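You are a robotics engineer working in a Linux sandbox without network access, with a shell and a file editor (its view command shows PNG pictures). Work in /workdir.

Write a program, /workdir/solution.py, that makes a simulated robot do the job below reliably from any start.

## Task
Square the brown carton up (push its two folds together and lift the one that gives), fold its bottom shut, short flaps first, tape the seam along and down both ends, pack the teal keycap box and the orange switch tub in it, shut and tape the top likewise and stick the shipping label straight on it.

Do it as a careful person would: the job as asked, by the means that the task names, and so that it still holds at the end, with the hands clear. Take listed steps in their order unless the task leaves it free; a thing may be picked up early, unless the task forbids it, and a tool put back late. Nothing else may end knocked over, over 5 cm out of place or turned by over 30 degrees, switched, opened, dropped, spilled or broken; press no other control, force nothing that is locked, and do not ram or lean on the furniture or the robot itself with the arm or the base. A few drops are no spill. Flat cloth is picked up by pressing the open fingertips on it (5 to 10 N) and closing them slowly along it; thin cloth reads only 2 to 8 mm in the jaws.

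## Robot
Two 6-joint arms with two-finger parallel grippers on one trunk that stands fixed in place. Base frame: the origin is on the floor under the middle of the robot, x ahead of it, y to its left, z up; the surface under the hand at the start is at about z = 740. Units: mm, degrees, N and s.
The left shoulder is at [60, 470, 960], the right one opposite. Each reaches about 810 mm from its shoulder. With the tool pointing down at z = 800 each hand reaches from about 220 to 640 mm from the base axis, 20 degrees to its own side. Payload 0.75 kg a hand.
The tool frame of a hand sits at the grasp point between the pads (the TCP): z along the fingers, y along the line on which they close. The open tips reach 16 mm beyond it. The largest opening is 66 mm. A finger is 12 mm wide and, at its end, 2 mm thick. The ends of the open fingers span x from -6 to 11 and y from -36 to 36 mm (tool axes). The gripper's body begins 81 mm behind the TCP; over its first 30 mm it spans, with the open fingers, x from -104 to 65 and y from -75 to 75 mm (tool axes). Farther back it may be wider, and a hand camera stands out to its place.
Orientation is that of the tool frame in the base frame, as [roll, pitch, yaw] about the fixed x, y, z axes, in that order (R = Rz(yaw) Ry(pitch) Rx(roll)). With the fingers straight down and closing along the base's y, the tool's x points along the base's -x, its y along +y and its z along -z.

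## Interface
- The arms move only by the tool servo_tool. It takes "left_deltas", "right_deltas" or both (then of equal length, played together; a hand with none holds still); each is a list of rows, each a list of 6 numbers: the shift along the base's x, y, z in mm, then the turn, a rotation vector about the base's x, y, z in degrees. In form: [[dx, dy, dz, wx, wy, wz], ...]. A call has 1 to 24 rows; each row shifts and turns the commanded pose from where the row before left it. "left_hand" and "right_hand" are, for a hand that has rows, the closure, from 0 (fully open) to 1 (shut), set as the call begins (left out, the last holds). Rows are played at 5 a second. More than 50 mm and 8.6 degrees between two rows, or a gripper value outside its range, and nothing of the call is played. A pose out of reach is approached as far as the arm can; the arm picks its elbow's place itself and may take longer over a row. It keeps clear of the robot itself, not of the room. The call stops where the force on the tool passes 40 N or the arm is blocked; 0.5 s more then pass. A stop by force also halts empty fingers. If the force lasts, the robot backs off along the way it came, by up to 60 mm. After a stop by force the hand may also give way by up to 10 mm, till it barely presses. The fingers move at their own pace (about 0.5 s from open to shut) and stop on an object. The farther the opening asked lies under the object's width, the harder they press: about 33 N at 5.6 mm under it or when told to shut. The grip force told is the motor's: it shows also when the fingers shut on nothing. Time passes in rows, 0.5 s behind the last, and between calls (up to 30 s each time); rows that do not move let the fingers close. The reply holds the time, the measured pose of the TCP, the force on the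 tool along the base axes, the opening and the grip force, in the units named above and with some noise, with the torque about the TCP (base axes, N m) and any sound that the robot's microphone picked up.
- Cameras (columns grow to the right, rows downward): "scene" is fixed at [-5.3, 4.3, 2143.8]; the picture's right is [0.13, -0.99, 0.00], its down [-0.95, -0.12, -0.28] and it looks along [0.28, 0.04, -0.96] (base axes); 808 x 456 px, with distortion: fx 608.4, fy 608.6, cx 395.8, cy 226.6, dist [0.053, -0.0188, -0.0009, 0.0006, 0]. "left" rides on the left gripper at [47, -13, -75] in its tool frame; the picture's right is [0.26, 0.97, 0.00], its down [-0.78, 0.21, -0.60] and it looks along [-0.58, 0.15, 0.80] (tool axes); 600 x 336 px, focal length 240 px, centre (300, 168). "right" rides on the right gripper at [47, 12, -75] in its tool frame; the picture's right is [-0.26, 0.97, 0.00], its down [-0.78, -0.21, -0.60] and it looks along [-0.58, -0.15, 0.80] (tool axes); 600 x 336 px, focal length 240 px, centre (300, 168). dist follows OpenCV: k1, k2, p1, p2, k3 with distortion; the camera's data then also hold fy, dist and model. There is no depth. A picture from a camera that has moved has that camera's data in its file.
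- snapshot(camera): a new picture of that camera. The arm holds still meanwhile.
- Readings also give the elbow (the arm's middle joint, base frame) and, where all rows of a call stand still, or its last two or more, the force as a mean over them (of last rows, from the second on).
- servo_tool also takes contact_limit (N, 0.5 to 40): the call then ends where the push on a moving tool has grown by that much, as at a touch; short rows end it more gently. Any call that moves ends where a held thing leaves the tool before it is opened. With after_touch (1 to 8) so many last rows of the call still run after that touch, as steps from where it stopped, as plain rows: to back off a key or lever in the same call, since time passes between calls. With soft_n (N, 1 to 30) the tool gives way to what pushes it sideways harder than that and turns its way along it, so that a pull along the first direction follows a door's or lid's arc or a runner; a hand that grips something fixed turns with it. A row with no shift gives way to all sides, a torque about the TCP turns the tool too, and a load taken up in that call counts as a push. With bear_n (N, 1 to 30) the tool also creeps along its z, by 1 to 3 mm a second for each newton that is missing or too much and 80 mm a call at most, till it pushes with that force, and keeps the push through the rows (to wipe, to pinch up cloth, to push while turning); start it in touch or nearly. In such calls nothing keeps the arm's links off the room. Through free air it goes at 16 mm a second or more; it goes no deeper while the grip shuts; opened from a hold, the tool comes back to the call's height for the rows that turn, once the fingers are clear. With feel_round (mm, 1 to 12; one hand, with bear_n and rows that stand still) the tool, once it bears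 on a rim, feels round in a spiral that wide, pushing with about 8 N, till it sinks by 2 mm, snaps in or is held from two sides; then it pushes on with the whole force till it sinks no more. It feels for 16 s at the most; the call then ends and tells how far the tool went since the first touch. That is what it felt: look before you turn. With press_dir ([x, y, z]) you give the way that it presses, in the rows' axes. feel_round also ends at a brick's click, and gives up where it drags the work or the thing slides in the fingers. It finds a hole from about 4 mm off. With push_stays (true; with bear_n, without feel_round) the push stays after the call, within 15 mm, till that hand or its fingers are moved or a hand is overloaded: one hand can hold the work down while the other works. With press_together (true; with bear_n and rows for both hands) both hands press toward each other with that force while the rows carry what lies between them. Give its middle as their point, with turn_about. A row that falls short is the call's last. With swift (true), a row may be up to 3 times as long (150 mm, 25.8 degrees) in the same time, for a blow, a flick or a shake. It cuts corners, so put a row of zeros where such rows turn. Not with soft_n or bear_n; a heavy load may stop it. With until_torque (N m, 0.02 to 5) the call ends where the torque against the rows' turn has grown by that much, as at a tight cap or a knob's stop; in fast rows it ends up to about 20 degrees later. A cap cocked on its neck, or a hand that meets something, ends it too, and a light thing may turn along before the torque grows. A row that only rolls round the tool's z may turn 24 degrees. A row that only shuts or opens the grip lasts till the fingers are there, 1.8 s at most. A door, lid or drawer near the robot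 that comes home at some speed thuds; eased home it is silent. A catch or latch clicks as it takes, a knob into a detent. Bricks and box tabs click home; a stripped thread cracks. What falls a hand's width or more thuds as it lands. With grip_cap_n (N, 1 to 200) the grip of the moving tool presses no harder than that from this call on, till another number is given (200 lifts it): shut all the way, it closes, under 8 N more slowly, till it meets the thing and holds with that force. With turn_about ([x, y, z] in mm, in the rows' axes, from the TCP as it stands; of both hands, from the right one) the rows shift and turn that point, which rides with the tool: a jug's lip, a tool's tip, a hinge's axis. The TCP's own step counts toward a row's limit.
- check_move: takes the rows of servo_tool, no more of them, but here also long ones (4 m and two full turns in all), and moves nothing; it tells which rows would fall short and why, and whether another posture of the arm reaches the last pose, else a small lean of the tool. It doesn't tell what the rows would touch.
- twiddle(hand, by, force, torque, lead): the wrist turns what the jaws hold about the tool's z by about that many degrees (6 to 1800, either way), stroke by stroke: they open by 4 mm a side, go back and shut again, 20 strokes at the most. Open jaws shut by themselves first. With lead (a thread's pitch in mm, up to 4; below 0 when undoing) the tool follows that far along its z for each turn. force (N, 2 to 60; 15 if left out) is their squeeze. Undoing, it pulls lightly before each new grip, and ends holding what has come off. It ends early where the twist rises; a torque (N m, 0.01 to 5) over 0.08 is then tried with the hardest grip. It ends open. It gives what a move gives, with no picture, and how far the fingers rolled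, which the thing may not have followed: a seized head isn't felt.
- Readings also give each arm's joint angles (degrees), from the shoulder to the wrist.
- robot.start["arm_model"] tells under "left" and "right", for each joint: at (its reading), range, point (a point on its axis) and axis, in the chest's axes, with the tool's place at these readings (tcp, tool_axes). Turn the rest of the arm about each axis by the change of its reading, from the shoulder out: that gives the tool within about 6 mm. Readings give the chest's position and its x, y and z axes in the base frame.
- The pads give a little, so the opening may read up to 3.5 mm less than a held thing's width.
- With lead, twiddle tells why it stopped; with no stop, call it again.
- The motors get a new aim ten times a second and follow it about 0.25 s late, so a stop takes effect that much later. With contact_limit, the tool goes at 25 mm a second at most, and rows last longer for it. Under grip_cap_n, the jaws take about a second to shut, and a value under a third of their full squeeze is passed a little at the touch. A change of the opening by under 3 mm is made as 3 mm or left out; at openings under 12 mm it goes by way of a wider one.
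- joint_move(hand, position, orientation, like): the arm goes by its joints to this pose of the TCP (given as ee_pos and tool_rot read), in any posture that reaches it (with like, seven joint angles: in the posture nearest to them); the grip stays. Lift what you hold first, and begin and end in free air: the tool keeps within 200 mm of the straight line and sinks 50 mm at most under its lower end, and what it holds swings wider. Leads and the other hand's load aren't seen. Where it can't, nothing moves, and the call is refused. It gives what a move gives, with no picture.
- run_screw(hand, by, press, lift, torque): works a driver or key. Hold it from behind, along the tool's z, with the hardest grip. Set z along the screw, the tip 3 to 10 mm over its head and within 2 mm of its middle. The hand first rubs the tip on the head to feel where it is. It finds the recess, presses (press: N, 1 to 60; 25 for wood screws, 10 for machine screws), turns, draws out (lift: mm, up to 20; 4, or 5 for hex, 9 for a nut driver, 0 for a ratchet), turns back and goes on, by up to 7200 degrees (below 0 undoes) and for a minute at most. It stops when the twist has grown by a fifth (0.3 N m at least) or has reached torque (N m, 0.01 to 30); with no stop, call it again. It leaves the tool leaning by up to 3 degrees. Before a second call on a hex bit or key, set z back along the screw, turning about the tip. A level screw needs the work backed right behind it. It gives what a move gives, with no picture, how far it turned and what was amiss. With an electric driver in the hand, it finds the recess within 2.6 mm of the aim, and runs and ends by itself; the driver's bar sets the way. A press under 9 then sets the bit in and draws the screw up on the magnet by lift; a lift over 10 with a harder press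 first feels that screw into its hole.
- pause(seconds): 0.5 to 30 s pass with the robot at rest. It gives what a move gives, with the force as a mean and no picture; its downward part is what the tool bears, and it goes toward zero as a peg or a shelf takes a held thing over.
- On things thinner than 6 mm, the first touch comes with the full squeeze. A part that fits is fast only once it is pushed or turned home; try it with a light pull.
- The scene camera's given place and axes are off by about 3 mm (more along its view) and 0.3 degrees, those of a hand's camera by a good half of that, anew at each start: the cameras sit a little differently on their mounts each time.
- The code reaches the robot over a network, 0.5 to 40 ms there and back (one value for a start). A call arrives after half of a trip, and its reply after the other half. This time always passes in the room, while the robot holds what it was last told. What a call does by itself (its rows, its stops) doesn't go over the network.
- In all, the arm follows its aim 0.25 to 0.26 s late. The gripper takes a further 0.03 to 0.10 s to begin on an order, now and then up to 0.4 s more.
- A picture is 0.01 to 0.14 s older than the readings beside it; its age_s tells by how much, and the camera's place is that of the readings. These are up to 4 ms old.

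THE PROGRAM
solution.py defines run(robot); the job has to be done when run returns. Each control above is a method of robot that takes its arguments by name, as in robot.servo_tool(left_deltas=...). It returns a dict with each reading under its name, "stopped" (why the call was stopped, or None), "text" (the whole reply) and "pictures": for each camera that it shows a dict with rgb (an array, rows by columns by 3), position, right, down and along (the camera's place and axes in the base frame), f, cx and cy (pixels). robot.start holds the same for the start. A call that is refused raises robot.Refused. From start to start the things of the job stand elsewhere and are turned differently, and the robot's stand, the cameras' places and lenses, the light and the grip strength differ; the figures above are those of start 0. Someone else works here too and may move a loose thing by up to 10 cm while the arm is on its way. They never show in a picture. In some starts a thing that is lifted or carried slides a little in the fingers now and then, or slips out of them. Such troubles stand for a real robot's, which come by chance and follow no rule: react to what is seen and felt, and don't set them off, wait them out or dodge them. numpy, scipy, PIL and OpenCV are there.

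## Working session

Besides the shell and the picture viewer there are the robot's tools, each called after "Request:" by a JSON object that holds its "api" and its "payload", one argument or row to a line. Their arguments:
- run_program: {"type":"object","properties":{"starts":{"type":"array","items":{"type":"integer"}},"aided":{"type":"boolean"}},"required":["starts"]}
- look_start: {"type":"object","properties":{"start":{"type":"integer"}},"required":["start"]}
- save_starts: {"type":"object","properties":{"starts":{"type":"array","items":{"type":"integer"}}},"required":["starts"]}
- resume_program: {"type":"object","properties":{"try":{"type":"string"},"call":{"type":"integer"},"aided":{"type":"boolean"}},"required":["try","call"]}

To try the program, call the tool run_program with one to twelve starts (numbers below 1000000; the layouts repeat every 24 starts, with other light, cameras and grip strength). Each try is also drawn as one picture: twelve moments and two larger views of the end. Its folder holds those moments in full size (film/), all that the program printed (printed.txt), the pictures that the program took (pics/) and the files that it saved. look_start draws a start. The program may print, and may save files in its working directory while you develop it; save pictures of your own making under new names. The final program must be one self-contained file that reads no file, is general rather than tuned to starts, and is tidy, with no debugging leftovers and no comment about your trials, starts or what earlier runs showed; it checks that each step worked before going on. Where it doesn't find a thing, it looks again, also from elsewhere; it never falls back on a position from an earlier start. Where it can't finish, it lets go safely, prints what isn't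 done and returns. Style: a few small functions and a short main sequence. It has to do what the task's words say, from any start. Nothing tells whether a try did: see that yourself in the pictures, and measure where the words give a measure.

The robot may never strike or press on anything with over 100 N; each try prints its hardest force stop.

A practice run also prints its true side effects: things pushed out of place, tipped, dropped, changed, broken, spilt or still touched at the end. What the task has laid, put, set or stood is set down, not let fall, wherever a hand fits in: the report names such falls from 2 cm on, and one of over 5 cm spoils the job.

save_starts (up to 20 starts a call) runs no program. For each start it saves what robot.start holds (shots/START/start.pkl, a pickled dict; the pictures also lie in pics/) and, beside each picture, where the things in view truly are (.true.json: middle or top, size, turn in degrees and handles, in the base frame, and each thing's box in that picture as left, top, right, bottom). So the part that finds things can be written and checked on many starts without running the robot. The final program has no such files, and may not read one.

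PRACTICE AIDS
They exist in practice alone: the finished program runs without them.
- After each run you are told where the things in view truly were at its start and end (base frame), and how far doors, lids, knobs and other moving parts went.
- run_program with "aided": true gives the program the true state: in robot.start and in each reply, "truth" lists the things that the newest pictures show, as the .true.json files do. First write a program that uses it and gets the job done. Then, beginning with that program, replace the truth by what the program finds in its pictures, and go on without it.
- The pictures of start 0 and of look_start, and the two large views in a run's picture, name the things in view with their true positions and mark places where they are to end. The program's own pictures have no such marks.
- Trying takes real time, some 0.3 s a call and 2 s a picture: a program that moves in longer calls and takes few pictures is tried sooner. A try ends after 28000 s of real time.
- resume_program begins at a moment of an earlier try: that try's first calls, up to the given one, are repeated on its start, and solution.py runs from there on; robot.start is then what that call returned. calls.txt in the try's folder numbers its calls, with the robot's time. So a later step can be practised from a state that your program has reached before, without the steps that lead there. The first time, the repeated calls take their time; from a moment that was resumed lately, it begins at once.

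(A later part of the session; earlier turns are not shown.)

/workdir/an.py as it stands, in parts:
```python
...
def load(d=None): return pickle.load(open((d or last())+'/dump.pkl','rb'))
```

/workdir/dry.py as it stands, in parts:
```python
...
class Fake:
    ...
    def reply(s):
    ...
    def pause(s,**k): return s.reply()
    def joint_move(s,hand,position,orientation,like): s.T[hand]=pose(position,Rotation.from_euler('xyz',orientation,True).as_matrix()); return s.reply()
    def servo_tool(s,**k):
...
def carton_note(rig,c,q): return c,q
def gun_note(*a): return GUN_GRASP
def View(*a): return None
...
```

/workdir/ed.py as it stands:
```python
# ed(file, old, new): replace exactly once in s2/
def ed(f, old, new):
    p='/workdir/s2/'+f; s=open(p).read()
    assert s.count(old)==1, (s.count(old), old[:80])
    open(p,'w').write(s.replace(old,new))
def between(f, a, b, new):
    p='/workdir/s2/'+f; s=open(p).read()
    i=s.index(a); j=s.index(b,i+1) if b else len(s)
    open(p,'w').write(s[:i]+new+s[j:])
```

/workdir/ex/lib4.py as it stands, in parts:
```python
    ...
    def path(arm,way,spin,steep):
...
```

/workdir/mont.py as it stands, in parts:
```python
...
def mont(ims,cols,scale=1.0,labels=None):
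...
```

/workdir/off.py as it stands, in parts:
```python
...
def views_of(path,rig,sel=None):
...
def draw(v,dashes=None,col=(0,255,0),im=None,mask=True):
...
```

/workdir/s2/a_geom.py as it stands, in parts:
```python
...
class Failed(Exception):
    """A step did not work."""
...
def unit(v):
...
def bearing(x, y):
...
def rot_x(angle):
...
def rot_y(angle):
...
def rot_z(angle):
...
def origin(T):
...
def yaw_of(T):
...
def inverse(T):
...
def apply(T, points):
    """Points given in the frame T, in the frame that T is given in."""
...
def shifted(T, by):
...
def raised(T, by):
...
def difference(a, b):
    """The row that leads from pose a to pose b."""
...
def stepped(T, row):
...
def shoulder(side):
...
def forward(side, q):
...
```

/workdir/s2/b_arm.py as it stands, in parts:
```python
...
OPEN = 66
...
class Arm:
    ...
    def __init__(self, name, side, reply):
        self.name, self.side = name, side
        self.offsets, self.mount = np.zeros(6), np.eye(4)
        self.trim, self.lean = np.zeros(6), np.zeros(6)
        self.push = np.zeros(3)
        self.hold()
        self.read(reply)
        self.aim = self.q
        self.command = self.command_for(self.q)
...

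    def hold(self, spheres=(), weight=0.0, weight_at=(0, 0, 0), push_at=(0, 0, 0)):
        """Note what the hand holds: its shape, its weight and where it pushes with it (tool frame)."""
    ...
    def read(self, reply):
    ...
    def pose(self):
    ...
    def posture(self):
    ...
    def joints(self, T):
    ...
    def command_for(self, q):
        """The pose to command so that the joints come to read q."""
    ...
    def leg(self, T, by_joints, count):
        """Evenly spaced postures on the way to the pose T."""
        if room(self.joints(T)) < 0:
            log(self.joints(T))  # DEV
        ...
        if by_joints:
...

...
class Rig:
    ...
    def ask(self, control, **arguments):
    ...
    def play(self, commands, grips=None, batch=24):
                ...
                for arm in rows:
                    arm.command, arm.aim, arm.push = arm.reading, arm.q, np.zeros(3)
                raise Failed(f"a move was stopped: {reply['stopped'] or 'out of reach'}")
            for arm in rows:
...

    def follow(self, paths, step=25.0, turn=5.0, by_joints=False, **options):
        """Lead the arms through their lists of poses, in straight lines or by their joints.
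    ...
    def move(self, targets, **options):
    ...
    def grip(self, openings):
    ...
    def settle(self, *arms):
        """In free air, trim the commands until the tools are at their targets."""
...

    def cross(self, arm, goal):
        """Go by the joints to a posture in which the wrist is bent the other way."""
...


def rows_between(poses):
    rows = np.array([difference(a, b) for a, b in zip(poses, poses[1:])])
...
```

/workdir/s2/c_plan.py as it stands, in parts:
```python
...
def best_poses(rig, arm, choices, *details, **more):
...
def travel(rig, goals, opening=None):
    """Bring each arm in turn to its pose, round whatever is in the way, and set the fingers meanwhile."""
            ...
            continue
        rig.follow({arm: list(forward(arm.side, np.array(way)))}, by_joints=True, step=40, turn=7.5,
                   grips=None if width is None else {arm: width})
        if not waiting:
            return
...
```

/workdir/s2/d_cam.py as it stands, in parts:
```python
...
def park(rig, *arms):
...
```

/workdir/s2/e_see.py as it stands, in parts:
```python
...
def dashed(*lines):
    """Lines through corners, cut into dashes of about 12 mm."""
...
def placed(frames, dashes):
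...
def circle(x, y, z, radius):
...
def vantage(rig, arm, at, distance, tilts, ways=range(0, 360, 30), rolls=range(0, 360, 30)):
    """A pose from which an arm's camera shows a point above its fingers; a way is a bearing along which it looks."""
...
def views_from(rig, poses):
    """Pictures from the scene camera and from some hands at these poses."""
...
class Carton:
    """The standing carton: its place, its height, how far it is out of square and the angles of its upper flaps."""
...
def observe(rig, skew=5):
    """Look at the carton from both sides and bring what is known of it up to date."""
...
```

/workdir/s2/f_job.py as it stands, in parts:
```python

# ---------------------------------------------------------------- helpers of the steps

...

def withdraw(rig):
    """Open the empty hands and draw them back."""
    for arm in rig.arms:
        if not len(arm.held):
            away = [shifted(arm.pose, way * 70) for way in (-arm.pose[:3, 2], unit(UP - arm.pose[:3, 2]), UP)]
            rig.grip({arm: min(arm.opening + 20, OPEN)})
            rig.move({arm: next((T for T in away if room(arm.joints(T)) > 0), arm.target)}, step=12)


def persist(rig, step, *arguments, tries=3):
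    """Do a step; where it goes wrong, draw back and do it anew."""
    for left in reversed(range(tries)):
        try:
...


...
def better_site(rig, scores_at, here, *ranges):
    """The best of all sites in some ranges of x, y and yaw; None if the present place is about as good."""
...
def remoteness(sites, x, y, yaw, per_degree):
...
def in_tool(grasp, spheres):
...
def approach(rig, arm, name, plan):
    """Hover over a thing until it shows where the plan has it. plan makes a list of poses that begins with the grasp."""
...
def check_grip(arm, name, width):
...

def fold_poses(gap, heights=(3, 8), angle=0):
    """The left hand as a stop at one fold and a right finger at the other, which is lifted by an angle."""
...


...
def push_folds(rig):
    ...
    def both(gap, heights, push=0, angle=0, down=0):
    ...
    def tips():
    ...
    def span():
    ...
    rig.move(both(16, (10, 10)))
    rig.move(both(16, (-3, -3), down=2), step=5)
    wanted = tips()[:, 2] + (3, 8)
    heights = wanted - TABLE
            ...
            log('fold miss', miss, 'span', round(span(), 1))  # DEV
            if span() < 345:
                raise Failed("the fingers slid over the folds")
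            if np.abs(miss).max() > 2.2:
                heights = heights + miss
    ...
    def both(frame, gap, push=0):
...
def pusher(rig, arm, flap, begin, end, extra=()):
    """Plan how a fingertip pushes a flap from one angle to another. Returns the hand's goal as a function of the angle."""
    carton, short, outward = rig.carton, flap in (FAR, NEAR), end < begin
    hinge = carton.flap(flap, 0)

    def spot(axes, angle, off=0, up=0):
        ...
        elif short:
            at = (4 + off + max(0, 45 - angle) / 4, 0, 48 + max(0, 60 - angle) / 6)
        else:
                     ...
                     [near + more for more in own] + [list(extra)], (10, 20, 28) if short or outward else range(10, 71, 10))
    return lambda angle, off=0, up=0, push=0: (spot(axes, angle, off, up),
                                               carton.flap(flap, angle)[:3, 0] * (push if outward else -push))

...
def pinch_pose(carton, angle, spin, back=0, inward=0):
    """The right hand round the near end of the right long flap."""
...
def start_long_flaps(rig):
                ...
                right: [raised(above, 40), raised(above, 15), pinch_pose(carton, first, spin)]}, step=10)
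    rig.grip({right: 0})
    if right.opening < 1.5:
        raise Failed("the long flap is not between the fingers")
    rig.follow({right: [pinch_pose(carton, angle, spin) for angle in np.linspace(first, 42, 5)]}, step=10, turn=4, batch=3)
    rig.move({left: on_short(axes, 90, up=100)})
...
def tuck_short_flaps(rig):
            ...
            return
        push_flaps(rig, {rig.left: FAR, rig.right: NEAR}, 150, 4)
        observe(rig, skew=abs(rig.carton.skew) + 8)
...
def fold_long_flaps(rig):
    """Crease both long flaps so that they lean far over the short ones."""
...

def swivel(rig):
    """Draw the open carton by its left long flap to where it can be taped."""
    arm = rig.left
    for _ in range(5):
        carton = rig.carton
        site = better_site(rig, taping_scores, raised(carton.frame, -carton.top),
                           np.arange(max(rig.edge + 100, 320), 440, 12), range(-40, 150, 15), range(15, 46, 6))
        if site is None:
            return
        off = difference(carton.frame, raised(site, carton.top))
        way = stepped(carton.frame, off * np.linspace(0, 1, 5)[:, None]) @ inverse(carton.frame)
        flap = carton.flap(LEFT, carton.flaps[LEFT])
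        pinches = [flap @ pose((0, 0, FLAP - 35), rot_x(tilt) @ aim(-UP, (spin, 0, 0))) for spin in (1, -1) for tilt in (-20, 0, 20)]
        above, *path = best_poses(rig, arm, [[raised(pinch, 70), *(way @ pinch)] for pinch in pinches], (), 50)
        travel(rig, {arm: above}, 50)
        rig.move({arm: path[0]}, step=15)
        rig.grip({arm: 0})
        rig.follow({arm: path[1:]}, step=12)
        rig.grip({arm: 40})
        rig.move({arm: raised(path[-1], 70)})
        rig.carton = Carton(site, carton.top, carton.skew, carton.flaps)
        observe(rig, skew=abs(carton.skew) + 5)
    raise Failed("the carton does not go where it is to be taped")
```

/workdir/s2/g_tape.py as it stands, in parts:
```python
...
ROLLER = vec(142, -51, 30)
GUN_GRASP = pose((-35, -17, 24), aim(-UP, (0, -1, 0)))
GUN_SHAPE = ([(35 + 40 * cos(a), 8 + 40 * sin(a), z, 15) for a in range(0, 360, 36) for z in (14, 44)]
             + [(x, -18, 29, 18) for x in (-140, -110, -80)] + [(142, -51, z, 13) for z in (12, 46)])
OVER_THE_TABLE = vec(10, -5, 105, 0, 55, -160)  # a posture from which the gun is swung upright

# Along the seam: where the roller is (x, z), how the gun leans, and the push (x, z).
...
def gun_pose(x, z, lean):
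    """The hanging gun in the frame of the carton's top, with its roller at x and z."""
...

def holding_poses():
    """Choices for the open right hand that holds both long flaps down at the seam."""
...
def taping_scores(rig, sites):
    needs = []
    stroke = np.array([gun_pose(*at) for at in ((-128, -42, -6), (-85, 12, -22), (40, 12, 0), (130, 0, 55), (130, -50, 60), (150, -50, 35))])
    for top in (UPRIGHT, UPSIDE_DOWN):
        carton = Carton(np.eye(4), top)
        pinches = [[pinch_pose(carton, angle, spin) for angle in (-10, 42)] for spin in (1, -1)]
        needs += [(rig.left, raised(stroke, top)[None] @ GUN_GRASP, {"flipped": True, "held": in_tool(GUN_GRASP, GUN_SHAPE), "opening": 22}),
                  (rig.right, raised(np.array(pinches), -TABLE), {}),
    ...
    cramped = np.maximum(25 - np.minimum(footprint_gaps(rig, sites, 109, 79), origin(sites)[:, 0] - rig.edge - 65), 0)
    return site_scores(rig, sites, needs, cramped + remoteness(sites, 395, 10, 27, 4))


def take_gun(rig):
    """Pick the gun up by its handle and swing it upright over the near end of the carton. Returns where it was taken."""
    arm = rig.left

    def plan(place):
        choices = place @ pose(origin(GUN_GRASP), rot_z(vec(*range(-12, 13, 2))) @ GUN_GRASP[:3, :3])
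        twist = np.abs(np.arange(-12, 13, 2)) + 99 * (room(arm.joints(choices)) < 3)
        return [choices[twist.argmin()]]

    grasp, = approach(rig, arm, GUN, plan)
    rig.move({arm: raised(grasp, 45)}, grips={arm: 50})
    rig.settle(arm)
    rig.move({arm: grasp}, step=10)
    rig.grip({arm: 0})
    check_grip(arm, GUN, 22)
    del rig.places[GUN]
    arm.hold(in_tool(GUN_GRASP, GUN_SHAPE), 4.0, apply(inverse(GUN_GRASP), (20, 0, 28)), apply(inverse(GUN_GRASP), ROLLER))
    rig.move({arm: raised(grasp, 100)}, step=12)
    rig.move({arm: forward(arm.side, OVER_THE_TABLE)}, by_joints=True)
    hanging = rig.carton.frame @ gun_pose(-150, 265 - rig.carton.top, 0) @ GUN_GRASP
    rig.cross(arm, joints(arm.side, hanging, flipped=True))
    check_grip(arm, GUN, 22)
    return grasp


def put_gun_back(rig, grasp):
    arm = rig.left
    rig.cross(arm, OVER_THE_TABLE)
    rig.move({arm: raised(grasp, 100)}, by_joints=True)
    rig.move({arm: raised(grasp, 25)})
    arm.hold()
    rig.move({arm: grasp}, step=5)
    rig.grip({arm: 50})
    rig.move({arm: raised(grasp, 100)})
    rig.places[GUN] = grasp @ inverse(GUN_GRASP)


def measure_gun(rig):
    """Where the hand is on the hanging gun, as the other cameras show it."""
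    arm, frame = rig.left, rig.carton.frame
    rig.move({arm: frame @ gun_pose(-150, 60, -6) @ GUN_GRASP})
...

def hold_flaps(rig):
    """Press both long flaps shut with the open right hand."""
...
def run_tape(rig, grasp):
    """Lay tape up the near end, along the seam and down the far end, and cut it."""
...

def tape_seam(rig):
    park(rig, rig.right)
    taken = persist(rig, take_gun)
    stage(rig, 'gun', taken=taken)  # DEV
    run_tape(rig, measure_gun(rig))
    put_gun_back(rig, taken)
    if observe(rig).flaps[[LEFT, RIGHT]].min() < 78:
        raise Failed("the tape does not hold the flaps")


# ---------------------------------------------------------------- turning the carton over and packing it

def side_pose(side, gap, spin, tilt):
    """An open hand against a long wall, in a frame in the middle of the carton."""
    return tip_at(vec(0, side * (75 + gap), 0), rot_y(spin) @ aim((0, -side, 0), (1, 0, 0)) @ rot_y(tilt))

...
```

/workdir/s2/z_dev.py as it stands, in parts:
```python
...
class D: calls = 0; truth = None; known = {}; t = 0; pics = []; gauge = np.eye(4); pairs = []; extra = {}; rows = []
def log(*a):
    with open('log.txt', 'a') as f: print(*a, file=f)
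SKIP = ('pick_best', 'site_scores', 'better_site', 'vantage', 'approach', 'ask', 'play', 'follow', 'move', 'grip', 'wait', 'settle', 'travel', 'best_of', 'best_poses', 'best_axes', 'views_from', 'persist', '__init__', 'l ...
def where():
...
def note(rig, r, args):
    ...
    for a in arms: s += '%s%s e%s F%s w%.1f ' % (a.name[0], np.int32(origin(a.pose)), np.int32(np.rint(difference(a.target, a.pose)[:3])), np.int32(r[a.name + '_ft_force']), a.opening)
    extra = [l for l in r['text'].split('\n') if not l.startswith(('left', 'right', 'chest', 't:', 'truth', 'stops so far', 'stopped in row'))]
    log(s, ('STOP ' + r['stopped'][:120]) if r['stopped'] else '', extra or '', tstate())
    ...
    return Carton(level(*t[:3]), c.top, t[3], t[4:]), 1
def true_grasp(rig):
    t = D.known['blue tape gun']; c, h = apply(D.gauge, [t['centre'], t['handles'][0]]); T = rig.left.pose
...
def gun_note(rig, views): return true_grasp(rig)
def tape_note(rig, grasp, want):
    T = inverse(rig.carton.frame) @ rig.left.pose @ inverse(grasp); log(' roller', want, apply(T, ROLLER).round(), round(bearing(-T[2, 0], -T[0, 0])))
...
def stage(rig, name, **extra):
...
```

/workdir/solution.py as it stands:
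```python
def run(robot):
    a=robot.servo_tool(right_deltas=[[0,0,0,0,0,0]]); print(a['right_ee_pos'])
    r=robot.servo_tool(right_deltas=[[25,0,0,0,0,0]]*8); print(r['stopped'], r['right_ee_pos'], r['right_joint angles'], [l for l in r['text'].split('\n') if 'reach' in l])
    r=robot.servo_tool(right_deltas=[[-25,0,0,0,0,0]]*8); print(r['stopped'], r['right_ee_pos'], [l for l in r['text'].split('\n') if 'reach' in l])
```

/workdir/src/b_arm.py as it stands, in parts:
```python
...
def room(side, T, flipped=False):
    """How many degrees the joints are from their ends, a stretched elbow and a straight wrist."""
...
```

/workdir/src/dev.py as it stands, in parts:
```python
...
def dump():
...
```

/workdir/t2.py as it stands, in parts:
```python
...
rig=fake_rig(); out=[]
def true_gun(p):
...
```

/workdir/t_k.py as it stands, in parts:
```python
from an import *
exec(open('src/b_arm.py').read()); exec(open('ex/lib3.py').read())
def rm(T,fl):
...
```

```bash
cd /workdir; python3 - <<'E'
from ed import *
# --- arms
ed('b_arm.py','''        self.push = np.zeros(3)
        self.hold()''','''        self.push, self.adrift = np.zeros(3), False
        self.hold()''')
ed('b_arm.py','''                    arm.command, arm.aim, arm.push = arm.reading, arm.q, np.zeros(3)
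''','''                    arm.command, arm.aim, arm.push, arm.adrift = arm.reading, arm.q, np.zeros(3), True
''')
ed('b_arm.py','if room(self.joints(T)) < 0:','if room(self.joints(T)) < min(0, room(self.posture) - 1):')
between('b_arm.py','    def cross(','def rows_between','''    def jump(self, arm, posture):
        """Have the robot itself go to a nearby posture. This passes a straight wrist, and finds the command again after a stop."""
        aim, command = arm.aim, arm.command_for(posture - arm.offsets)
        arm.aim = aim
        self.ask("joint_move", hand=arm.name, position=origin(command).tolist(), like=np.insert(posture, 2, 0).tolist(),
                 orientation=Rotation.from_matrix(command[:3, :3]).as_euler("xyz", True).tolist())
        arm.aim, arm.command, arm.adrift = posture - arm.offsets, command, False


''')
ed('c_plan.py','''        rig.follow({arm: list(forward(arm.side, np.array(way)))}, by_joints=True, step=40, turn=7.5,
                   grips=None if width is None else {arm: width})
''','''        arm.trim = np.zeros(6)
        rig.follow({arm: list(forward(arm.side, np.array(way)))}, by_joints=True, step=40, turn=7.5,
                   grips=None if width is None else {arm: width})
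        if arm.adrift:
            rig.jump(arm, arm.posture)
''')
# --- withdraw
between('f_job.py','def withdraw','def persist','''def withdraw(rig):
    """Let go of whatever the hands pinch or press, and draw them back."""
    for arm in rig.arms:
        if not len(arm.held):
            ways = -arm.pose[:3, 2], unit(UP - arm.pose[:3, 2]), UP, unit(shoulder(arm.side) + 400 * UP - origin(arm.pose))
            away = [T for T in (shifted(arm.pose, way * 70) for way in ways) if room(arm.joints(T)) > 0]
            if arm.opening > 1.5:
                rig.grip({arm: min(arm.opening + 20, OPEN)})
            rig.move({arm: (away + [arm.target])[0]}, step=12)


''')
# --- folds
ed('f_job.py','def fold_poses(gap, heights=(3, 8), angle=0)','def fold_poses(gap, heights=(3, 6), angle=0)')
ed('f_job.py','''    rig.move(both(16, (-3, -3), down=2), step=5)
    wanted = tips()[:, 2] + (3, 8)''','''    rig.move(both(16, (-6, -6), down=3), step=5)
    wanted = tips()[:, 2] + (3.5, 6)''')
ed('f_job.py','''            if span() < 345:
                raise''','''            if span() < 345:
                rig.move(both(14, heights + 2), step=8)
                raise''')
# --- tucking squares the carton
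ed('f_job.py','''    carton, short, outward = rig.carton, flap in (FAR, NEAR), end < begin
    hinge = carton.flap(flap, 0)
''','''    short, outward, squaring = flap in (FAR, NEAR), end < begin, np.clip(rig.carton.skew / 8, -1, 1)
    carton = Carton(rig.carton.frame, rig.carton.top, 0 if short else rig.carton.skew, rig.carton.flaps)
    hinge, way = carton.flap(flap, 0), vec(1 if outward else -1, -squaring * short, 0)
''')
ed('f_job.py','''            at = (4 + off + max(0, 45 - angle) / 4, 0, 48 + max(0, 60 - angle) / 6)''','''            at = (4 + off + max(0, 45 - angle) / 4, 15 * squaring, 48 + max(0, 60 - angle) / 6)''')
ed('f_job.py','''    return lambda angle, off=0, up=0, push=0: (spot(axes, angle, off, up),
                                               carton.flap(flap, angle)[:3, 0] * (push if outward else -push))''','''    return lambda angle, off=0, up=0, push=0: (spot(axes, angle, off, up), carton.flap(flap, angle)[:3, :3] @ way * push)''')
ed('f_job.py','{rig.left: FAR, rig.right: NEAR}, 150, 4)','{rig.left: FAR, rig.right: NEAR}, 145, 4)')
# --- long flaps
ed('f_job.py','''    rig.grip({right: 0})
    if right.opening < 1.5:''','''    rig.move({right: pinch_pose(carton, 22, spin)})
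    rig.grip({right: 0})
    if right.opening < 1.5:''')
ed('f_job.py','for angle in np.linspace(first, 42, 5)]}, step=10, turn=4, batch=3)','for angle in (30, 37, 44)]}, step=10, turn=4, batch=3)')
between('f_job.py','def swivel',None,'''def swivel(rig):
    """Draw the open carton by a long flap to where it can be taped."""
    arm = rig.left
    for _ in range(5):
        carton = rig.carton
        site = better_site(rig, taping_scores, raised(carton.frame, -carton.top),
                           np.arange(max(rig.edge + 100, 320), 440, 12), range(-40, 150, 15), range(15, 46, 4))
        if site is None:
            return
        off = difference(carton.frame, raised(site, carton.top))
        way = stepped(carton.frame, off * np.linspace(0, 1, 5)[:, None]) @ inverse(carton.frame)
        which = RIGHT if carton.flaps[LEFT] > 25 else LEFT
        flap = carton.flap(which, carton.flaps[which])
        pinches = [flap @ pose((0, 0, FLAP - 35), rot_x(tilt) @ aim(-UP, (spin, 0, 0))) for spin in (1, -1) for tilt in (-20, 0, 20)]
        choices = [[pinch @ pose((0, 0, -70)), *(way @ pinch), way[-1] @ pinch @ pose((0, 0, -70))] for pinch in pinches]
        above, *path, away = best_poses(rig, arm, choices, (), 40)
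        travel(rig, {arm: above}, 40)
        rig.move({arm: path[0]}, step=15)
        rig.grip({arm: 0})
        rig.follow({arm: path[1:]}, step=12)
        rig.grip({arm: 30})
        rig.move({arm: away})
        rig.carton = Carton(site, carton.top, carton.skew, carton.flaps)
        observe(rig, skew=abs(carton.skew) + 5)
    raise Failed("the carton does not go where it is to be taped")
''')
# --- gun
ed('g_tape.py','''OVER_THE_TABLE = vec(10, -5, 105, 0, 55, -160)  # a posture from which the gun is swung upright
''','''GUN_SIDE = dashed(vec((-37.5, -37.5, 70.5, 148.5, 142, 101, -37.5), (-32.5, 24.5, 24.5, -46.5, -57, -45.5, -32.5), -1),
                  vec((-45, -153, -153, -45), (-29, -29, -8, -8), 12), circle(35, 8, 5, 54)[2:12], circle(35, 8, 4, 37)[2:8])
UNFLIPPED, FLIPPED = (vec(25, -18, 108, 0, bend, -10) for bend in (17, -17))  # postures with the gun hanging high up
''')
between('g_tape.py','def take_gun','def hold_flaps','''def take_gun(rig):
    """Pick the gun up by its handle and swing it upright. Returns where it lay."""
    arm = rig.left

    def plan(place):
        choices = place @ pose(origin(GUN_GRASP), rot_z(vec(*range(-12, 13, 2))) @ GUN_GRASP[:3, :3])
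        twist = np.abs(np.arange(-12, 13, 2)) + 99 * (room(arm.joints(choices)) < 3)
        return [choices[twist.argmin()]]

    grasp, = approach(rig, arm, GUN, plan)
    rig.move({arm: raised(grasp, 45)}, grips={arm: 50})
    rig.settle(arm)
    rig.move({arm: grasp}, step=10)
    rig.grip({arm: 0})
    check_grip(arm, GUN, 22)
    hold_gun(arm, GUN_GRASP)
    place = rig.places.pop(GUN)
    try:
        rig.move({arm: raised(grasp, 100)}, step=20)
        travel(rig, {arm: forward(arm.side, UNFLIPPED)})
        check_grip(arm, GUN, 22)
    except Failed:
        arm.hold()
        rig.places[GUN] = place
        raise
    rig.jump(arm, FLIPPED)
    return grasp @ inverse(GUN_GRASP)


def hold_gun(arm, grasp):
    arm.hold(in_tool(grasp, GUN_SHAPE), 4.0, apply(inverse(grasp), (20, 0, 28)), apply(inverse(grasp), ROLLER))


def put_gun_back(rig, place, grasp):
    arm = rig.left
    put = place @ pose(origin(GUN_GRASP), rot_y(-np.clip(bearing(*grasp[(2, 0), 2] * (-1, 1)), -5, 15)) @ GUN_GRASP[:3, :3])
    travel(rig, {arm: forward(arm.side, FLIPPED)})
    rig.jump(arm, UNFLIPPED)
    travel(rig, {arm: raised(put, 110)})
    rig.move({arm: raised(put, 35)})
    arm.hold()
    rig.move({arm: put}, step=5)
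    rig.grip({arm: 50})
    rig.move({arm: raised(put, 100)})
    rig.places[GUN] = place


def fit_gun(hand_pose, views):
    """The hand's pose on the gun, which may have slid and turned in the fingers, and how well that fits the views."""
    def grasps(p):
        return pose(origin(GUN_GRASP) + p[..., 3:], rot_y(-p[..., 0]) @ rot_x(p[..., 1]) @ rot_z(p[..., 2]) @ GUN_GRASP[:3, :3])

    def model(p):
        return placed(hand_pose @ inverse(grasps(p)), GUN_SIDE), None

    fits = [fit(views, model, (turn, 0, 0, 0, 0, 0), (12, 5, 4, 12, 8, 12), ((0, 3, 4, 5), range(6))) for turn in (-10, 5, 20, 35)]
    best, quality = max(fits, key=lambda found: found[1])
    return grasps(best), quality


def measure_gun(rig):
    """Where the hand is on the hanging gun, as the other hand's camera shows it."""
    arm, frame = rig.left, rig.carton.frame
    travel(rig, {arm: frame @ gun_pose(-165, 70, -6) @ GUN_GRASP})
    gun, views = arm.pose @ inverse(GUN_GRASP), []
    for way in (122, 55):
        views += views_from(rig, {rig.right: vantage(rig, rig.right, apply(gun, (40, 0, 29)), 270, (55, 65, 75),
                                                     yaw_of(frame) + way + vec(-6, 0, 6))})[1:]
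    grasp, quality = fit_gun(arm.pose, views)
    gun_note(rig, grasp, quality)  # DEV
    if quality < 0.2:
        raise Failed("the tape gun does not show in the hand")
    hold_gun(arm, grasp)
    return grasp


''')
between('g_tape.py','def tape_seam','# -------','''def tape_seam(rig):
    if room(joints(1, rig.carton.frame @ STROKE @ GUN_GRASP, flipped=True)).min() < 11:
        swivel(rig)
        fold_long_flaps(rig)
    park(rig, rig.right)
    place = persist(rig, take_gun)
    stage(rig, 'gun', place=place)  # DEV
    grasp = measure_gun(rig)
    run_tape(rig, grasp)
    put_gun_back(rig, place, grasp)
    if observe(rig).flaps[[LEFT, RIGHT]].min() < 78:
        raise Failed("the tape does not hold the flaps")


''')
ed('g_tape.py','''def holding_poses''','''STROKE = np.array([gun_pose(*at) for at in ((-128, -42, -6), (-85, 12, -22), (40, 12, 0), (130, 0, 55), (130, -50, 60), (150, -50, 35))])


def holding_poses''')
ed('g_tape.py','''    stroke = np.array([gun_pose(*at) for at in ((-128, -42, -6), (-85, 12, -22), (40, 12, 0), (130, 0, 55), (130, -50, 60), (150, -50, 35))])
''','')
ed('g_tape.py','raised(stroke, top)','raised(STROKE, top)')
ed('g_tape.py','remoteness(sites, 395, 10, 27, 4)','remoteness(sites, 395, 10, 29, 4)')
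between('z_dev.py','def true_grasp','def tape_note','''def true_slip(rig, t):
    c, h = apply(D.gauge, [t['centre'], t['handles'][0]]); T = rig.left.pose
    G = lambda p: shifted(GUN_GRASP, (p[1], 0, p[2])) @ pose((0, 0, 0), rot_y(p[0]))
    r = least_squares(lambda p: np.r_[(apply(T @ inverse(G(p)), [(0, 0, 29), (-93, -17, 29)]) - [c, h]).ravel(), p[1] * .1, p[2] * .1], [0, 0, 0])
    return r.x, G(r.x)
def gun_note(rig, grasp, quality):
    s = 'gun q%.2f %s' % (quality, difference(GUN_GRASP, grasp))
    if 'blue tape gun' in D.known: x, G = true_slip(rig, D.known['blue tape gun']); s += ' true %s roller err %s' % (x, apply(G @ inverse(grasp), ROLLER) - ROLLER)
    log(s)
''')
ed('z_dev.py','''    extra = [l''','''    for t in D.truth or []:
        if rig.left.weight and t['name'] == 'blue tape gun': s += 'slip%s ' % np.int32(np.rint(true_slip(rig, t)[0]))
    extra = [l''')
ed('z_dev.py',"'cross', 'g')","'jump', 'g')")
s=open('dry.py').read().replace("def gun_note(*a): return GUN_GRASP","gun_note=note\ndef fit_gun(*a): return GUN_GRASP,1").replace("s.T[hand]=pose(position,Rotation.from_euler('xyz',orientation,True).as_matrix()); return s.reply()","s.T[hand]=pose(position,Rotation.from_euler('xyz',orientation,True).as_matrix()); r=s.reply(); r[hand+'_joint angles'][5]=like[5]; return r")
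open('dry.py','w').write(s)
E
cat > t3.py <<'E'
from t2 import *
for d in ('runs/069_start1','runs/069_start0','runs/069_start6'):
    P=pickle.load(open(d+'/dump.pkl','rb'))['pics']; idx=[i for i,p in enumerate(P) if p['where'].startswith('measure_gun') and p['cam']=='right']
    for i,j in zip(idx[::2],idx[1::2]):
        vs=views_of(d,rig,[i,j]); G,x,t=true_gun(P[j]); H=forward(1,P[j]['q']['left']); t0=time.time()
        g,q=fit_gun(H,vs); print(d,'q%.2f'%q,difference(GUN_GRASP,g),'true',x,'roller err',apply(inverse(G)@H@inverse(g),ROLLER)-ROLLER,round(time.time()-t0,1))
        out+=[draw(v,apply(H@inverse(g),GUN_SIDE.reshape(-1,3)).reshape(-1,2,3),mask=False) for v in vs]
cv2.imwrite('v/a.png',mont(out,4,.7,['']*12))
E
python3 t3.py; python3 dry.py 2 0 6 2>&1 | grep -v "site\|slide" | cut -c1-220
```

```text
runs/069_start1 q0.41 [-2.9 -0.8 -1.2  1.2 -9.3  0.7] true [ 9.1 -1.4 -0.6] roller err [ 1.  -1.6  0.7] 1.4
runs/069_start1 q0.42 [ 0.2 -2.  -0.5  3.2 -2.   0.6] true [ 2.  -0.2  1.2] roller err [-0.7  0.4  3.3] 1.1
runs/069_start0 q0.41 [ -0.1   1.2  -6.1   1.5 -14.7   0.5] true [13.3 -1.2  1. ] roller err [-1.2 -3.   3.8] 1.1
runs/069_start0 q0.43 [ -4.    0.6 -11.3   2.4 -38.7  -0.2] true [37.  -4.7 -4.2] roller err [-0.6 -1.8  3.1] 1.2
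runs/069_start6 q0.37 [-13.7   1.4  -2.1   2.  -38.   -3.9] true [34.2 -9.7 -2.9] roller err [  5.8   9.1 -11.9] 1.2
start 2 edge 294.0
    plan pusher:1387 l -8
    calls 379 cpu 9 
start 0 edge 198.0
    calls 384 cpu 14 wedge_open/l/tape gun:3
start 6 edge 198.0
    plan pusher:1387 l 2
    plan take_label:1799 r -27
```

View /workdir/v/a.png

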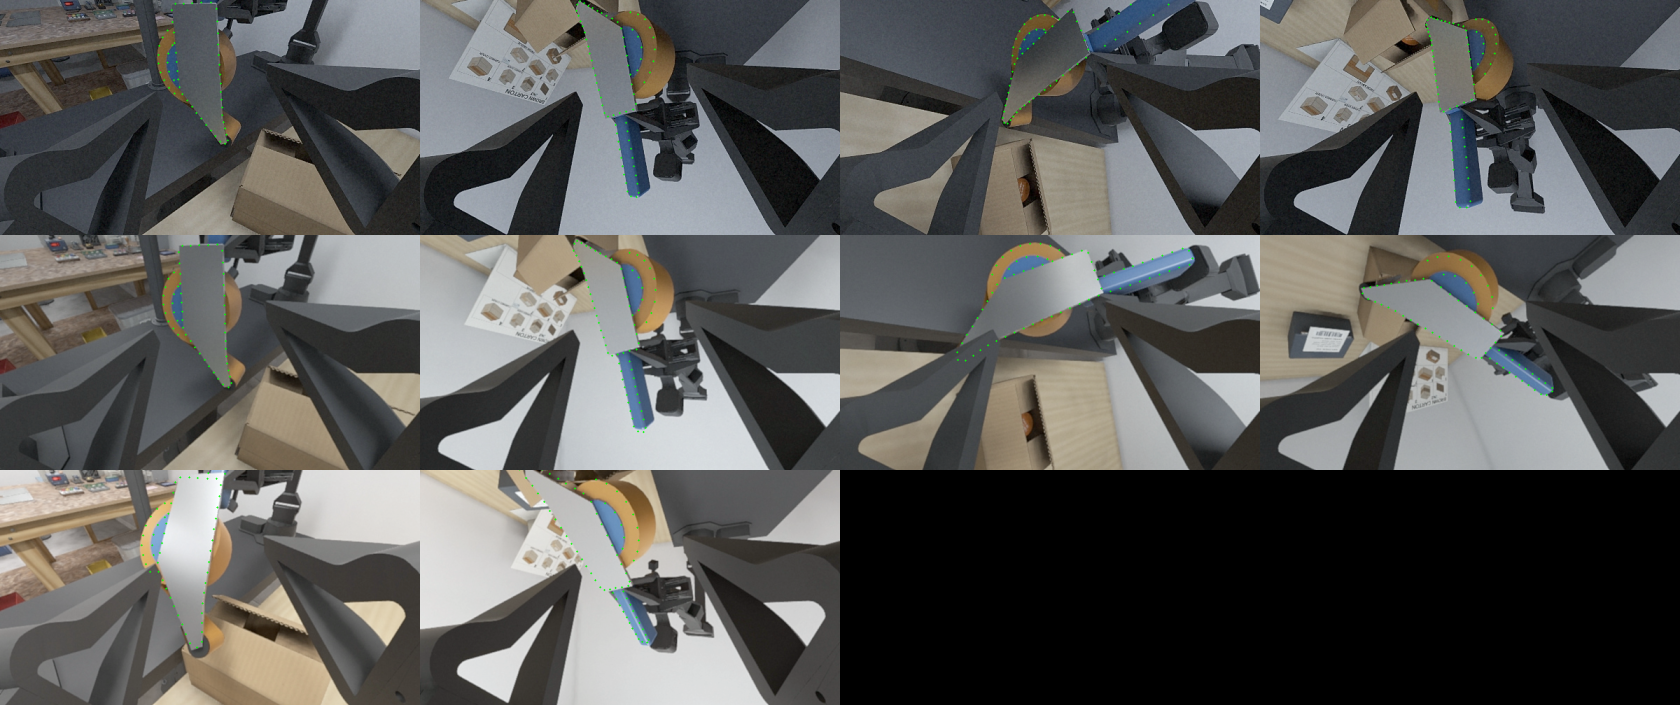

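```bash
cd /workdir; ls; wc s2/*.py; cat mk.sh; cat s2/a_geom.py s2/b_arm.py
```

```text
an.py
ba0.pkl
ba0.py
ba1.py
ba13.pkl
ba3.pkl
boxfit.py
cal
dry.py
ed.py
ex
fr.py
fr2.py
fr3.py
getlay.py
kin.py
lay
lay.py
lg.sh
lib0.py
m0.npy
m13.npy
m3.npy
mk.sh
mont.py
off.py
pics
post.sh
runs
s2
sh.py
shots
solution.py
src
start0
t1.py
t2.py
t3.py
t_blk.py
t_cal.py
t_col.py
t_d.py
t_f.py
t_g.py
t_h.py
t_k.py
t_l.py
t_o.py
t_pack.py
t_s.py
t_turn.py
t_v.py
v
  176   687  4932 s2/a_geom.py
  176   953  8394 s2/b_arm.py
  148   986  7310 s2/c_plan.py
  183  1140  8815 s2/d_cam.py
  298  2166 16187 s2/e_see.py
  516  3356 26587 s2/f_job.py
  335  2000 15559 s2/g_tape.py
   31    56   702 s2/h_main.py
  128  1154  9179 s2/z_dev.py
 1991 12498 97665 total
#!/bin/bash
# mk.sh [last step | experiment file] : build a development solution.py
cd /workdir; cat s2/[a-z]_*.py > solution.py
case "$1" in [0-9]*) echo "LAST = $1" >> solution.py;; ?*) cat "$1" >> solution.py;; esac; python3 -c "import solution"
"""Square a carton up, shut and tape its bottom, pack it, shut and tape its top and label it.

Lengths are in mm, angles in degrees and forces in N. A pose is a 4 x 4 matrix in the base frame; most of the
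geometry also takes stacks of them.
"""
import collections
import itertools

import cv2
import numpy as np
from scipy.optimize import least_squares
from scipy.spatial.transform import Rotation

TABLE = 740.0
UP = np.array([0.0, 0.0, 1.0])


class Failed(Exception):
    """A step did not work."""


# ---------------------------------------------------------------- geometry

def vec(*values):
    return np.stack(np.broadcast_arrays(*values), -1).astype(float)


def norm(v):
    return np.linalg.norm(v, axis=-1)


def unit(v):
    return np.asarray(v, float) / np.expand_dims(norm(v), -1)


def sin(degrees):
    return np.sin(np.radians(degrees))


def cos(degrees):
    return np.cos(np.radians(degrees))


def arccos(value):
    return np.degrees(np.arccos(np.clip(value, -1, 1)))


def bearing(x, y):
    return np.degrees(np.arctan2(y, x))


def wrap(degrees, period=360):
    return (degrees + period / 2) % period - period / 2


def rot_about(axis, angle):
    R, i, j = np.zeros(np.shape(angle) + (3, 3)), (axis + 1) % 3, (axis + 2) % 3
    R[..., axis, axis] = 1
    R[..., i, i] = R[..., j, j] = cos(angle)
    R[..., j, i], R[..., i, j] = sin(angle), -sin(angle)
    return R


def rot_x(angle):
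    return rot_about(0, angle)


def rot_y(angle):
    return rot_about(1, angle)


def rot_z(angle):
    return rot_about(2, angle)


def rot(vector):
    return Rotation.from_rotvec(np.array(vector, float), degrees=True).as_matrix()


def pose(position=(0, 0, 0), axes=np.eye(3)):
    T = np.zeros(np.broadcast_shapes(np.shape(position)[:-1], axes.shape[:-2]) + (4, 4))
    T[..., :3, :3], T[..., :3, 3], T[..., 3, 3] = axes, position, 1
    return T


def level(x, y, yaw, z=TABLE):
    return pose(vec(x, y, z), rot_z(yaw))


def origin(T):
    return T[..., :3, 3]


def yaw_of(T):
    return bearing(T[..., 0, 0], T[..., 1, 0])


def inverse(T):
    return np.linalg.inv(T)


def apply(T, points):
    """Points given in the frame T, in the frame that T is given in."""
    stacked = T.ndim > 2 and np.ndim(points) > 1
    return np.asarray(points, float) @ T[..., :3, :3].swapaxes(-1, -2) + (T[..., None, :3, 3] if stacked else origin(T))


def shifted(T, by):
    return pose(origin(T) + by, T[..., :3, :3])


def raised(T, by):
    return shifted(T, np.multiply.outer(by, UP))


def aim(along, closing):
    """Tool axes with the fingers along one direction and closing near another."""
    z = unit(along)
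    x = unit(np.cross(closing, z))
    return np.stack([x, np.cross(z, x), z], -1)


def difference(a, b):
    """The row that leads from pose a to pose b."""
    return np.r_[origin(b) - origin(a), Rotation.from_matrix(b[:3, :3] @ a[:3, :3].T).as_rotvec(degrees=True)]


def stepped(T, row):
    return pose(origin(T) + row[..., :3], rot(row[..., 3:]) @ T[:3, :3])


def combinations(*ranges):
    """Every combination of some values, as one array for each range."""
    return [values.ravel() for values in np.meshgrid(*ranges, indexing="ij")]


# ---------------------------------------------------------------- the arms' kinematics

UPPER_ARM, FOREARM, HAND = vec(59.55, 0, 300), 300.0, 199.8
LOWEST, HIGHEST = vec(-175, -104, 16, -175, -105, -175), vec(175, 70, 178, 175, 126, 175)


def shoulder(side):
    return vec(60, 470 * side, 960)


def chain(side, q):
    """Elbow, wrist and tool pose at the joint angles q."""
    q = np.moveaxis(q, -1, 0)
    R = rot_z(-side * q[0]) @ rot_y(q[1])
    elbow = shoulder(side) + R @ UPPER_ARM
    R = R @ rot_y(q[2])
    wrist = elbow + FOREARM * R[..., 2]
    R = R @ rot_z(-side * q[3]) @ rot_y(q[4]) @ rot_z(-side * q[5])
    return elbow, wrist, pose(wrist + HAND * R[..., 2], R)


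def forward(side, q):
    return chain(side, q)[2]


def joints(side, T, flipped=False):
    """Joint angles for a tool pose, with the wrist bent the usual way or flipped."""
    x, y, z = np.moveaxis(apply(T, (0, 0, -HAND)) - shoulder(side), -1, 0)
    upper, reach, lean = norm(UPPER_ARM), norm(vec(x, y, z)), bearing(z, np.hypot(x, y))
    lift = lean - arccos((upper ** 2 + reach ** 2 - FOREARM ** 2) / (2 * upper * reach)) - bearing(*UPPER_ARM[::-2])
    dip = lean + arccos((FOREARM ** 2 + reach ** 2 - upper ** 2) / (2 * FOREARM * reach))
    M = (rot_z(bearing(x, y)) @ rot_y(dip)).swapaxes(-1, -2) @ T[..., :3, :3]
    sign = -1 if flipped else 1
    return vec(-side * bearing(x, y), lift, dip - lift, -side * bearing(sign * M[..., 0, 2], sign * M[..., 1, 2]),
               sign * arccos(M[..., 2, 2]), -side * bearing(-sign * M[..., 2, 0], sign * M[..., 2, 1]))


def room(q):
    """How many degrees the joints are from their ends and from a straight wrist."""
    return np.minimum(np.minimum(q - LOWEST, HIGHEST - q).min(-1), np.abs(q[..., 4]) - 12)


# ---------------------------------------------------------------- moving the soft arms

SAG = vec(.8, .16, .165, .6, .3, 3.2)  # degrees that a joint yields per N m
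PLAY = vec(.25, .08, .32, .22, .15, .28)  # degrees that friction holds a joint back
PLAY_BY_LOAD = vec(0, .08, .055, 0, .05, 0)
OPEN = 66


def camera_pose(data):
    u, _, vt = np.linalg.svd(np.stack([data["right"], data["down"], data["along"]], 1))
    return pose(data["position"], u @ vt)


class Arm:
    """One arm: its readings, its calibration, what it holds and what it was last told."""

    def __init__(self, name, side, reply):
        self.name, self.side = name, side
        self.offsets, self.mount = np.zeros(6), np.eye(4)
        self.trim, self.lean = np.zeros(6), np.zeros(6)
        self.push, self.adrift = np.zeros(3), False
        self.hold()
        self.read(reply)
        self.aim = self.q
        self.command = self.command_for(self.q)
        self.eye = inverse(self.reading) @ camera_pose(reply["pictures"][name])

    def hold(self, spheres=(), weight=0.0, weight_at=(0, 0, 0), push_at=(0, 0, 0)):
        """Note what the hand holds: its shape, its weight and where it pushes with it (tool frame)."""
        self.held, self.weight, self.weight_at, self.push_at = np.reshape(spheres, (-1, 4)), weight, weight_at, push_at

    def read(self, reply):
        axes = Rotation.from_euler("xyz", reply[self.name + "_tool_rot"], degrees=True).as_matrix()
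        self.reading = pose(reply[self.name + "_ee_pos"], axes)
        self.q = joints(self.side, self.reading, reply[self.name + "_joint angles"][5] < 0)
        self.opening = reply[self.name + "_grip_width"]

    @property
    def pose(self):
        return forward(self.side, self.q + self.offsets)

    @property
    def posture(self):
        return self.aim + self.offsets

    @property
    def target(self):
        return forward(self.side, self.posture)

    def joints(self, T):
        return joints(self.side, T, self.aim[4] < 0)

    def torques(self, q):
        """The torques that the arm's weight, its load and its push put on the joints."""
        elbow, wrist, T = chain(self.side, q + np.array([-np.eye(6), np.eye(6)]) / 2)
        lifting = (7.6 * elbow + 8.1 * wrist + 4.4 * origin(T) + self.weight * apply(T, self.weight_at)) @ UP
        before, after = lifting + apply(T, self.push_at) @ self.push
        return (before - after) / 1000 / np.radians(1)

    def command_for(self, q):
        """The pose to command so that the joints come to read q."""
        self.lean = np.clip(self.lean + (q - self.aim) / 0.3, -1, 1)
        self.aim, torques = q, self.torques(q)
        return forward(self.side, q - SAG * torques + (PLAY + PLAY_BY_LOAD * np.abs(torques)) * self.lean + self.trim)

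    def leg(self, T, by_joints, count):
        """Evenly spaced postures on the way to the pose T."""
        if room(self.joints(T)) < min(0, room(self.posture) - 1):
            log(self.joints(T))  # DEV
            raise Failed(f"the {self.name} arm does not reach {origin(T).round()}")
        shares = np.linspace(0, 1, count + 1)[:, None]
        if by_joints:
            return self.posture + (self.joints(T) - self.posture) * shares
        return self.joints(stepped(self.target, difference(self.target, T) * shares))

    def rows_needed(self, T, push, by_joints, step, turn):
        poses = forward(self.side, self.leg(T, by_joints, 6))
        parts = 6 * np.array([difference(a, b) for a, b in zip(poses, poses[1:])])
        return int(max(norm(parts[:, :3]).max() / step, norm(parts[:, 3:]).max() / turn, norm(push - self.push) / 4) + .99)

    def commands(self, T, push, by_joints, count):
        found = []
        for q, self.push in zip(self.leg(T, by_joints, count)[1:], np.linspace(self.push, push, count + 1)[1:]):
            found.append(self.command_for(q - self.offsets))
        return found


class Rig:
    """Both arms, and what is known of the table. All poses given to it are true poses."""

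    def __init__(self, robot):
        self.robot = robot
        self.left, self.right = self.arms = Arm("left", 1, robot.start), Arm("right", -1, robot.start)
        self.scene_mount, self.gains = np.eye(4), {}
        self.edge, self.furniture, self.clutter, self.places, self.carton = None, [], None, {}, None
        self.heard = ""

    def other(self, arm):
        return self.right if arm is self.left else self.left

    def ask(self, control, **arguments):
        try:
            reply = getattr(self.robot, control)(**arguments)
        except self.robot.Refused as refusal:
            raise Failed(f"the robot refused a move: {refusal}")
        for arm in self.arms:
            arm.read(reply)
        self.heard += reply["text"].partition("heard:")[2].partition("\n")[0]
        note(self, reply, arguments)  # DEV
        return reply

    def wait(self, seconds=0.5):
        self.ask("pause", seconds=seconds)

    def play(self, commands, grips=None, batch=24):
        """Send lists of commanded poses, one pose a row."""
        hands = {arm.name + "_hand": 1 - opening / OPEN for arm, opening in (grips or {}).items()}
        for first in range(0, len(next(iter(commands.values()))), batch):
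            rows = {arm: rows_between([arm.command] + poses[first:first + batch]) for arm, poses in commands.items()}
            reply = self.ask("servo_tool", **{arm.name + "_deltas": rows[arm].tolist() for arm in rows}, **hands)
            if reply["stopped"] or "out of reach" in reply["text"]:
                for arm in rows:
                    arm.command, arm.aim, arm.push, arm.adrift = arm.reading, arm.q, np.zeros(3), True
                raise Failed(f"a move was stopped: {reply['stopped'] or 'out of reach'}")
            for arm in rows:
                for row in rows[arm]:
                    arm.command = stepped(arm.command, row)

    def follow(self, paths, step=25.0, turn=5.0, by_joints=False, **options):
        """Lead the arms through their lists of poses, in straight lines or by their joints.

        A pose may come paired with the force that the tool is to exert there."""
        commands = {arm: [] for arm in paths}
        before = {arm: (arm.aim, arm.push) for arm in paths}
        try:
            for goals in zip(*paths.values()):
                goals = {arm: goal if isinstance(goal, tuple) else (goal, np.zeros(3)) for arm, goal in zip(paths, goals)}
                count = max(1, *(arm.rows_needed(*goal, by_joints, step, turn) for arm, goal in goals.items()))
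                for arm, goal in goals.items():
                    commands[arm] += arm.commands(*goal, by_joints, count)
        except Failed:
            for arm in paths:
                arm.aim, arm.push = before[arm]
            raise
        self.play(commands, **options)

    def move(self, targets, **options):
        self.follow({arm: [goal] for arm, goal in targets.items()}, **options)

    def grip(self, openings):
        self.play({arm: [arm.command] for arm in openings}, openings)

    def settle(self, *arms):
        """In free air, trim the commands until the tools are at their targets."""
        for _ in range(3):
            off = [arm for arm in arms if norm(difference(arm.pose, arm.target) * [1, 1, 1, 1.5, 1.5, 1.5]) > 1.2]
            for arm in off:
                error = np.where(np.abs(arm.aim - arm.q) > 0.08, arm.aim - arm.q, 0)
                arm.lean, arm.trim = np.where(error, np.sign(error), arm.lean), np.clip(arm.trim + error, -1.2, 1.2)
            if off:
                self.play({arm: [arm.command_for(arm.aim)] for arm in off})

    def jump(self, arm, posture):
        """Have the robot itself go to a nearby posture. This passes a straight wrist, and finds the command again after a stop."""
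        aim, command = arm.aim, arm.command_for(posture - arm.offsets)
        arm.aim = aim
        self.ask("joint_move", hand=arm.name, position=origin(command).tolist(), like=np.insert(posture, 2, 0).tolist(),
                 orientation=Rotation.from_matrix(command[:3, :3]).as_euler("xyz", True).tolist())
        arm.aim, arm.command, arm.adrift = posture - arm.offsets, command, False


def rows_between(poses):
    rows = np.array([difference(a, b) for a, b in zip(poses, poses[1:])])
    return np.round(rows / np.maximum(1, np.maximum(norm(rows[:, :3]) / 49.5, norm(rows[:, 3:]) / 8.5))[:, None], 3)
```

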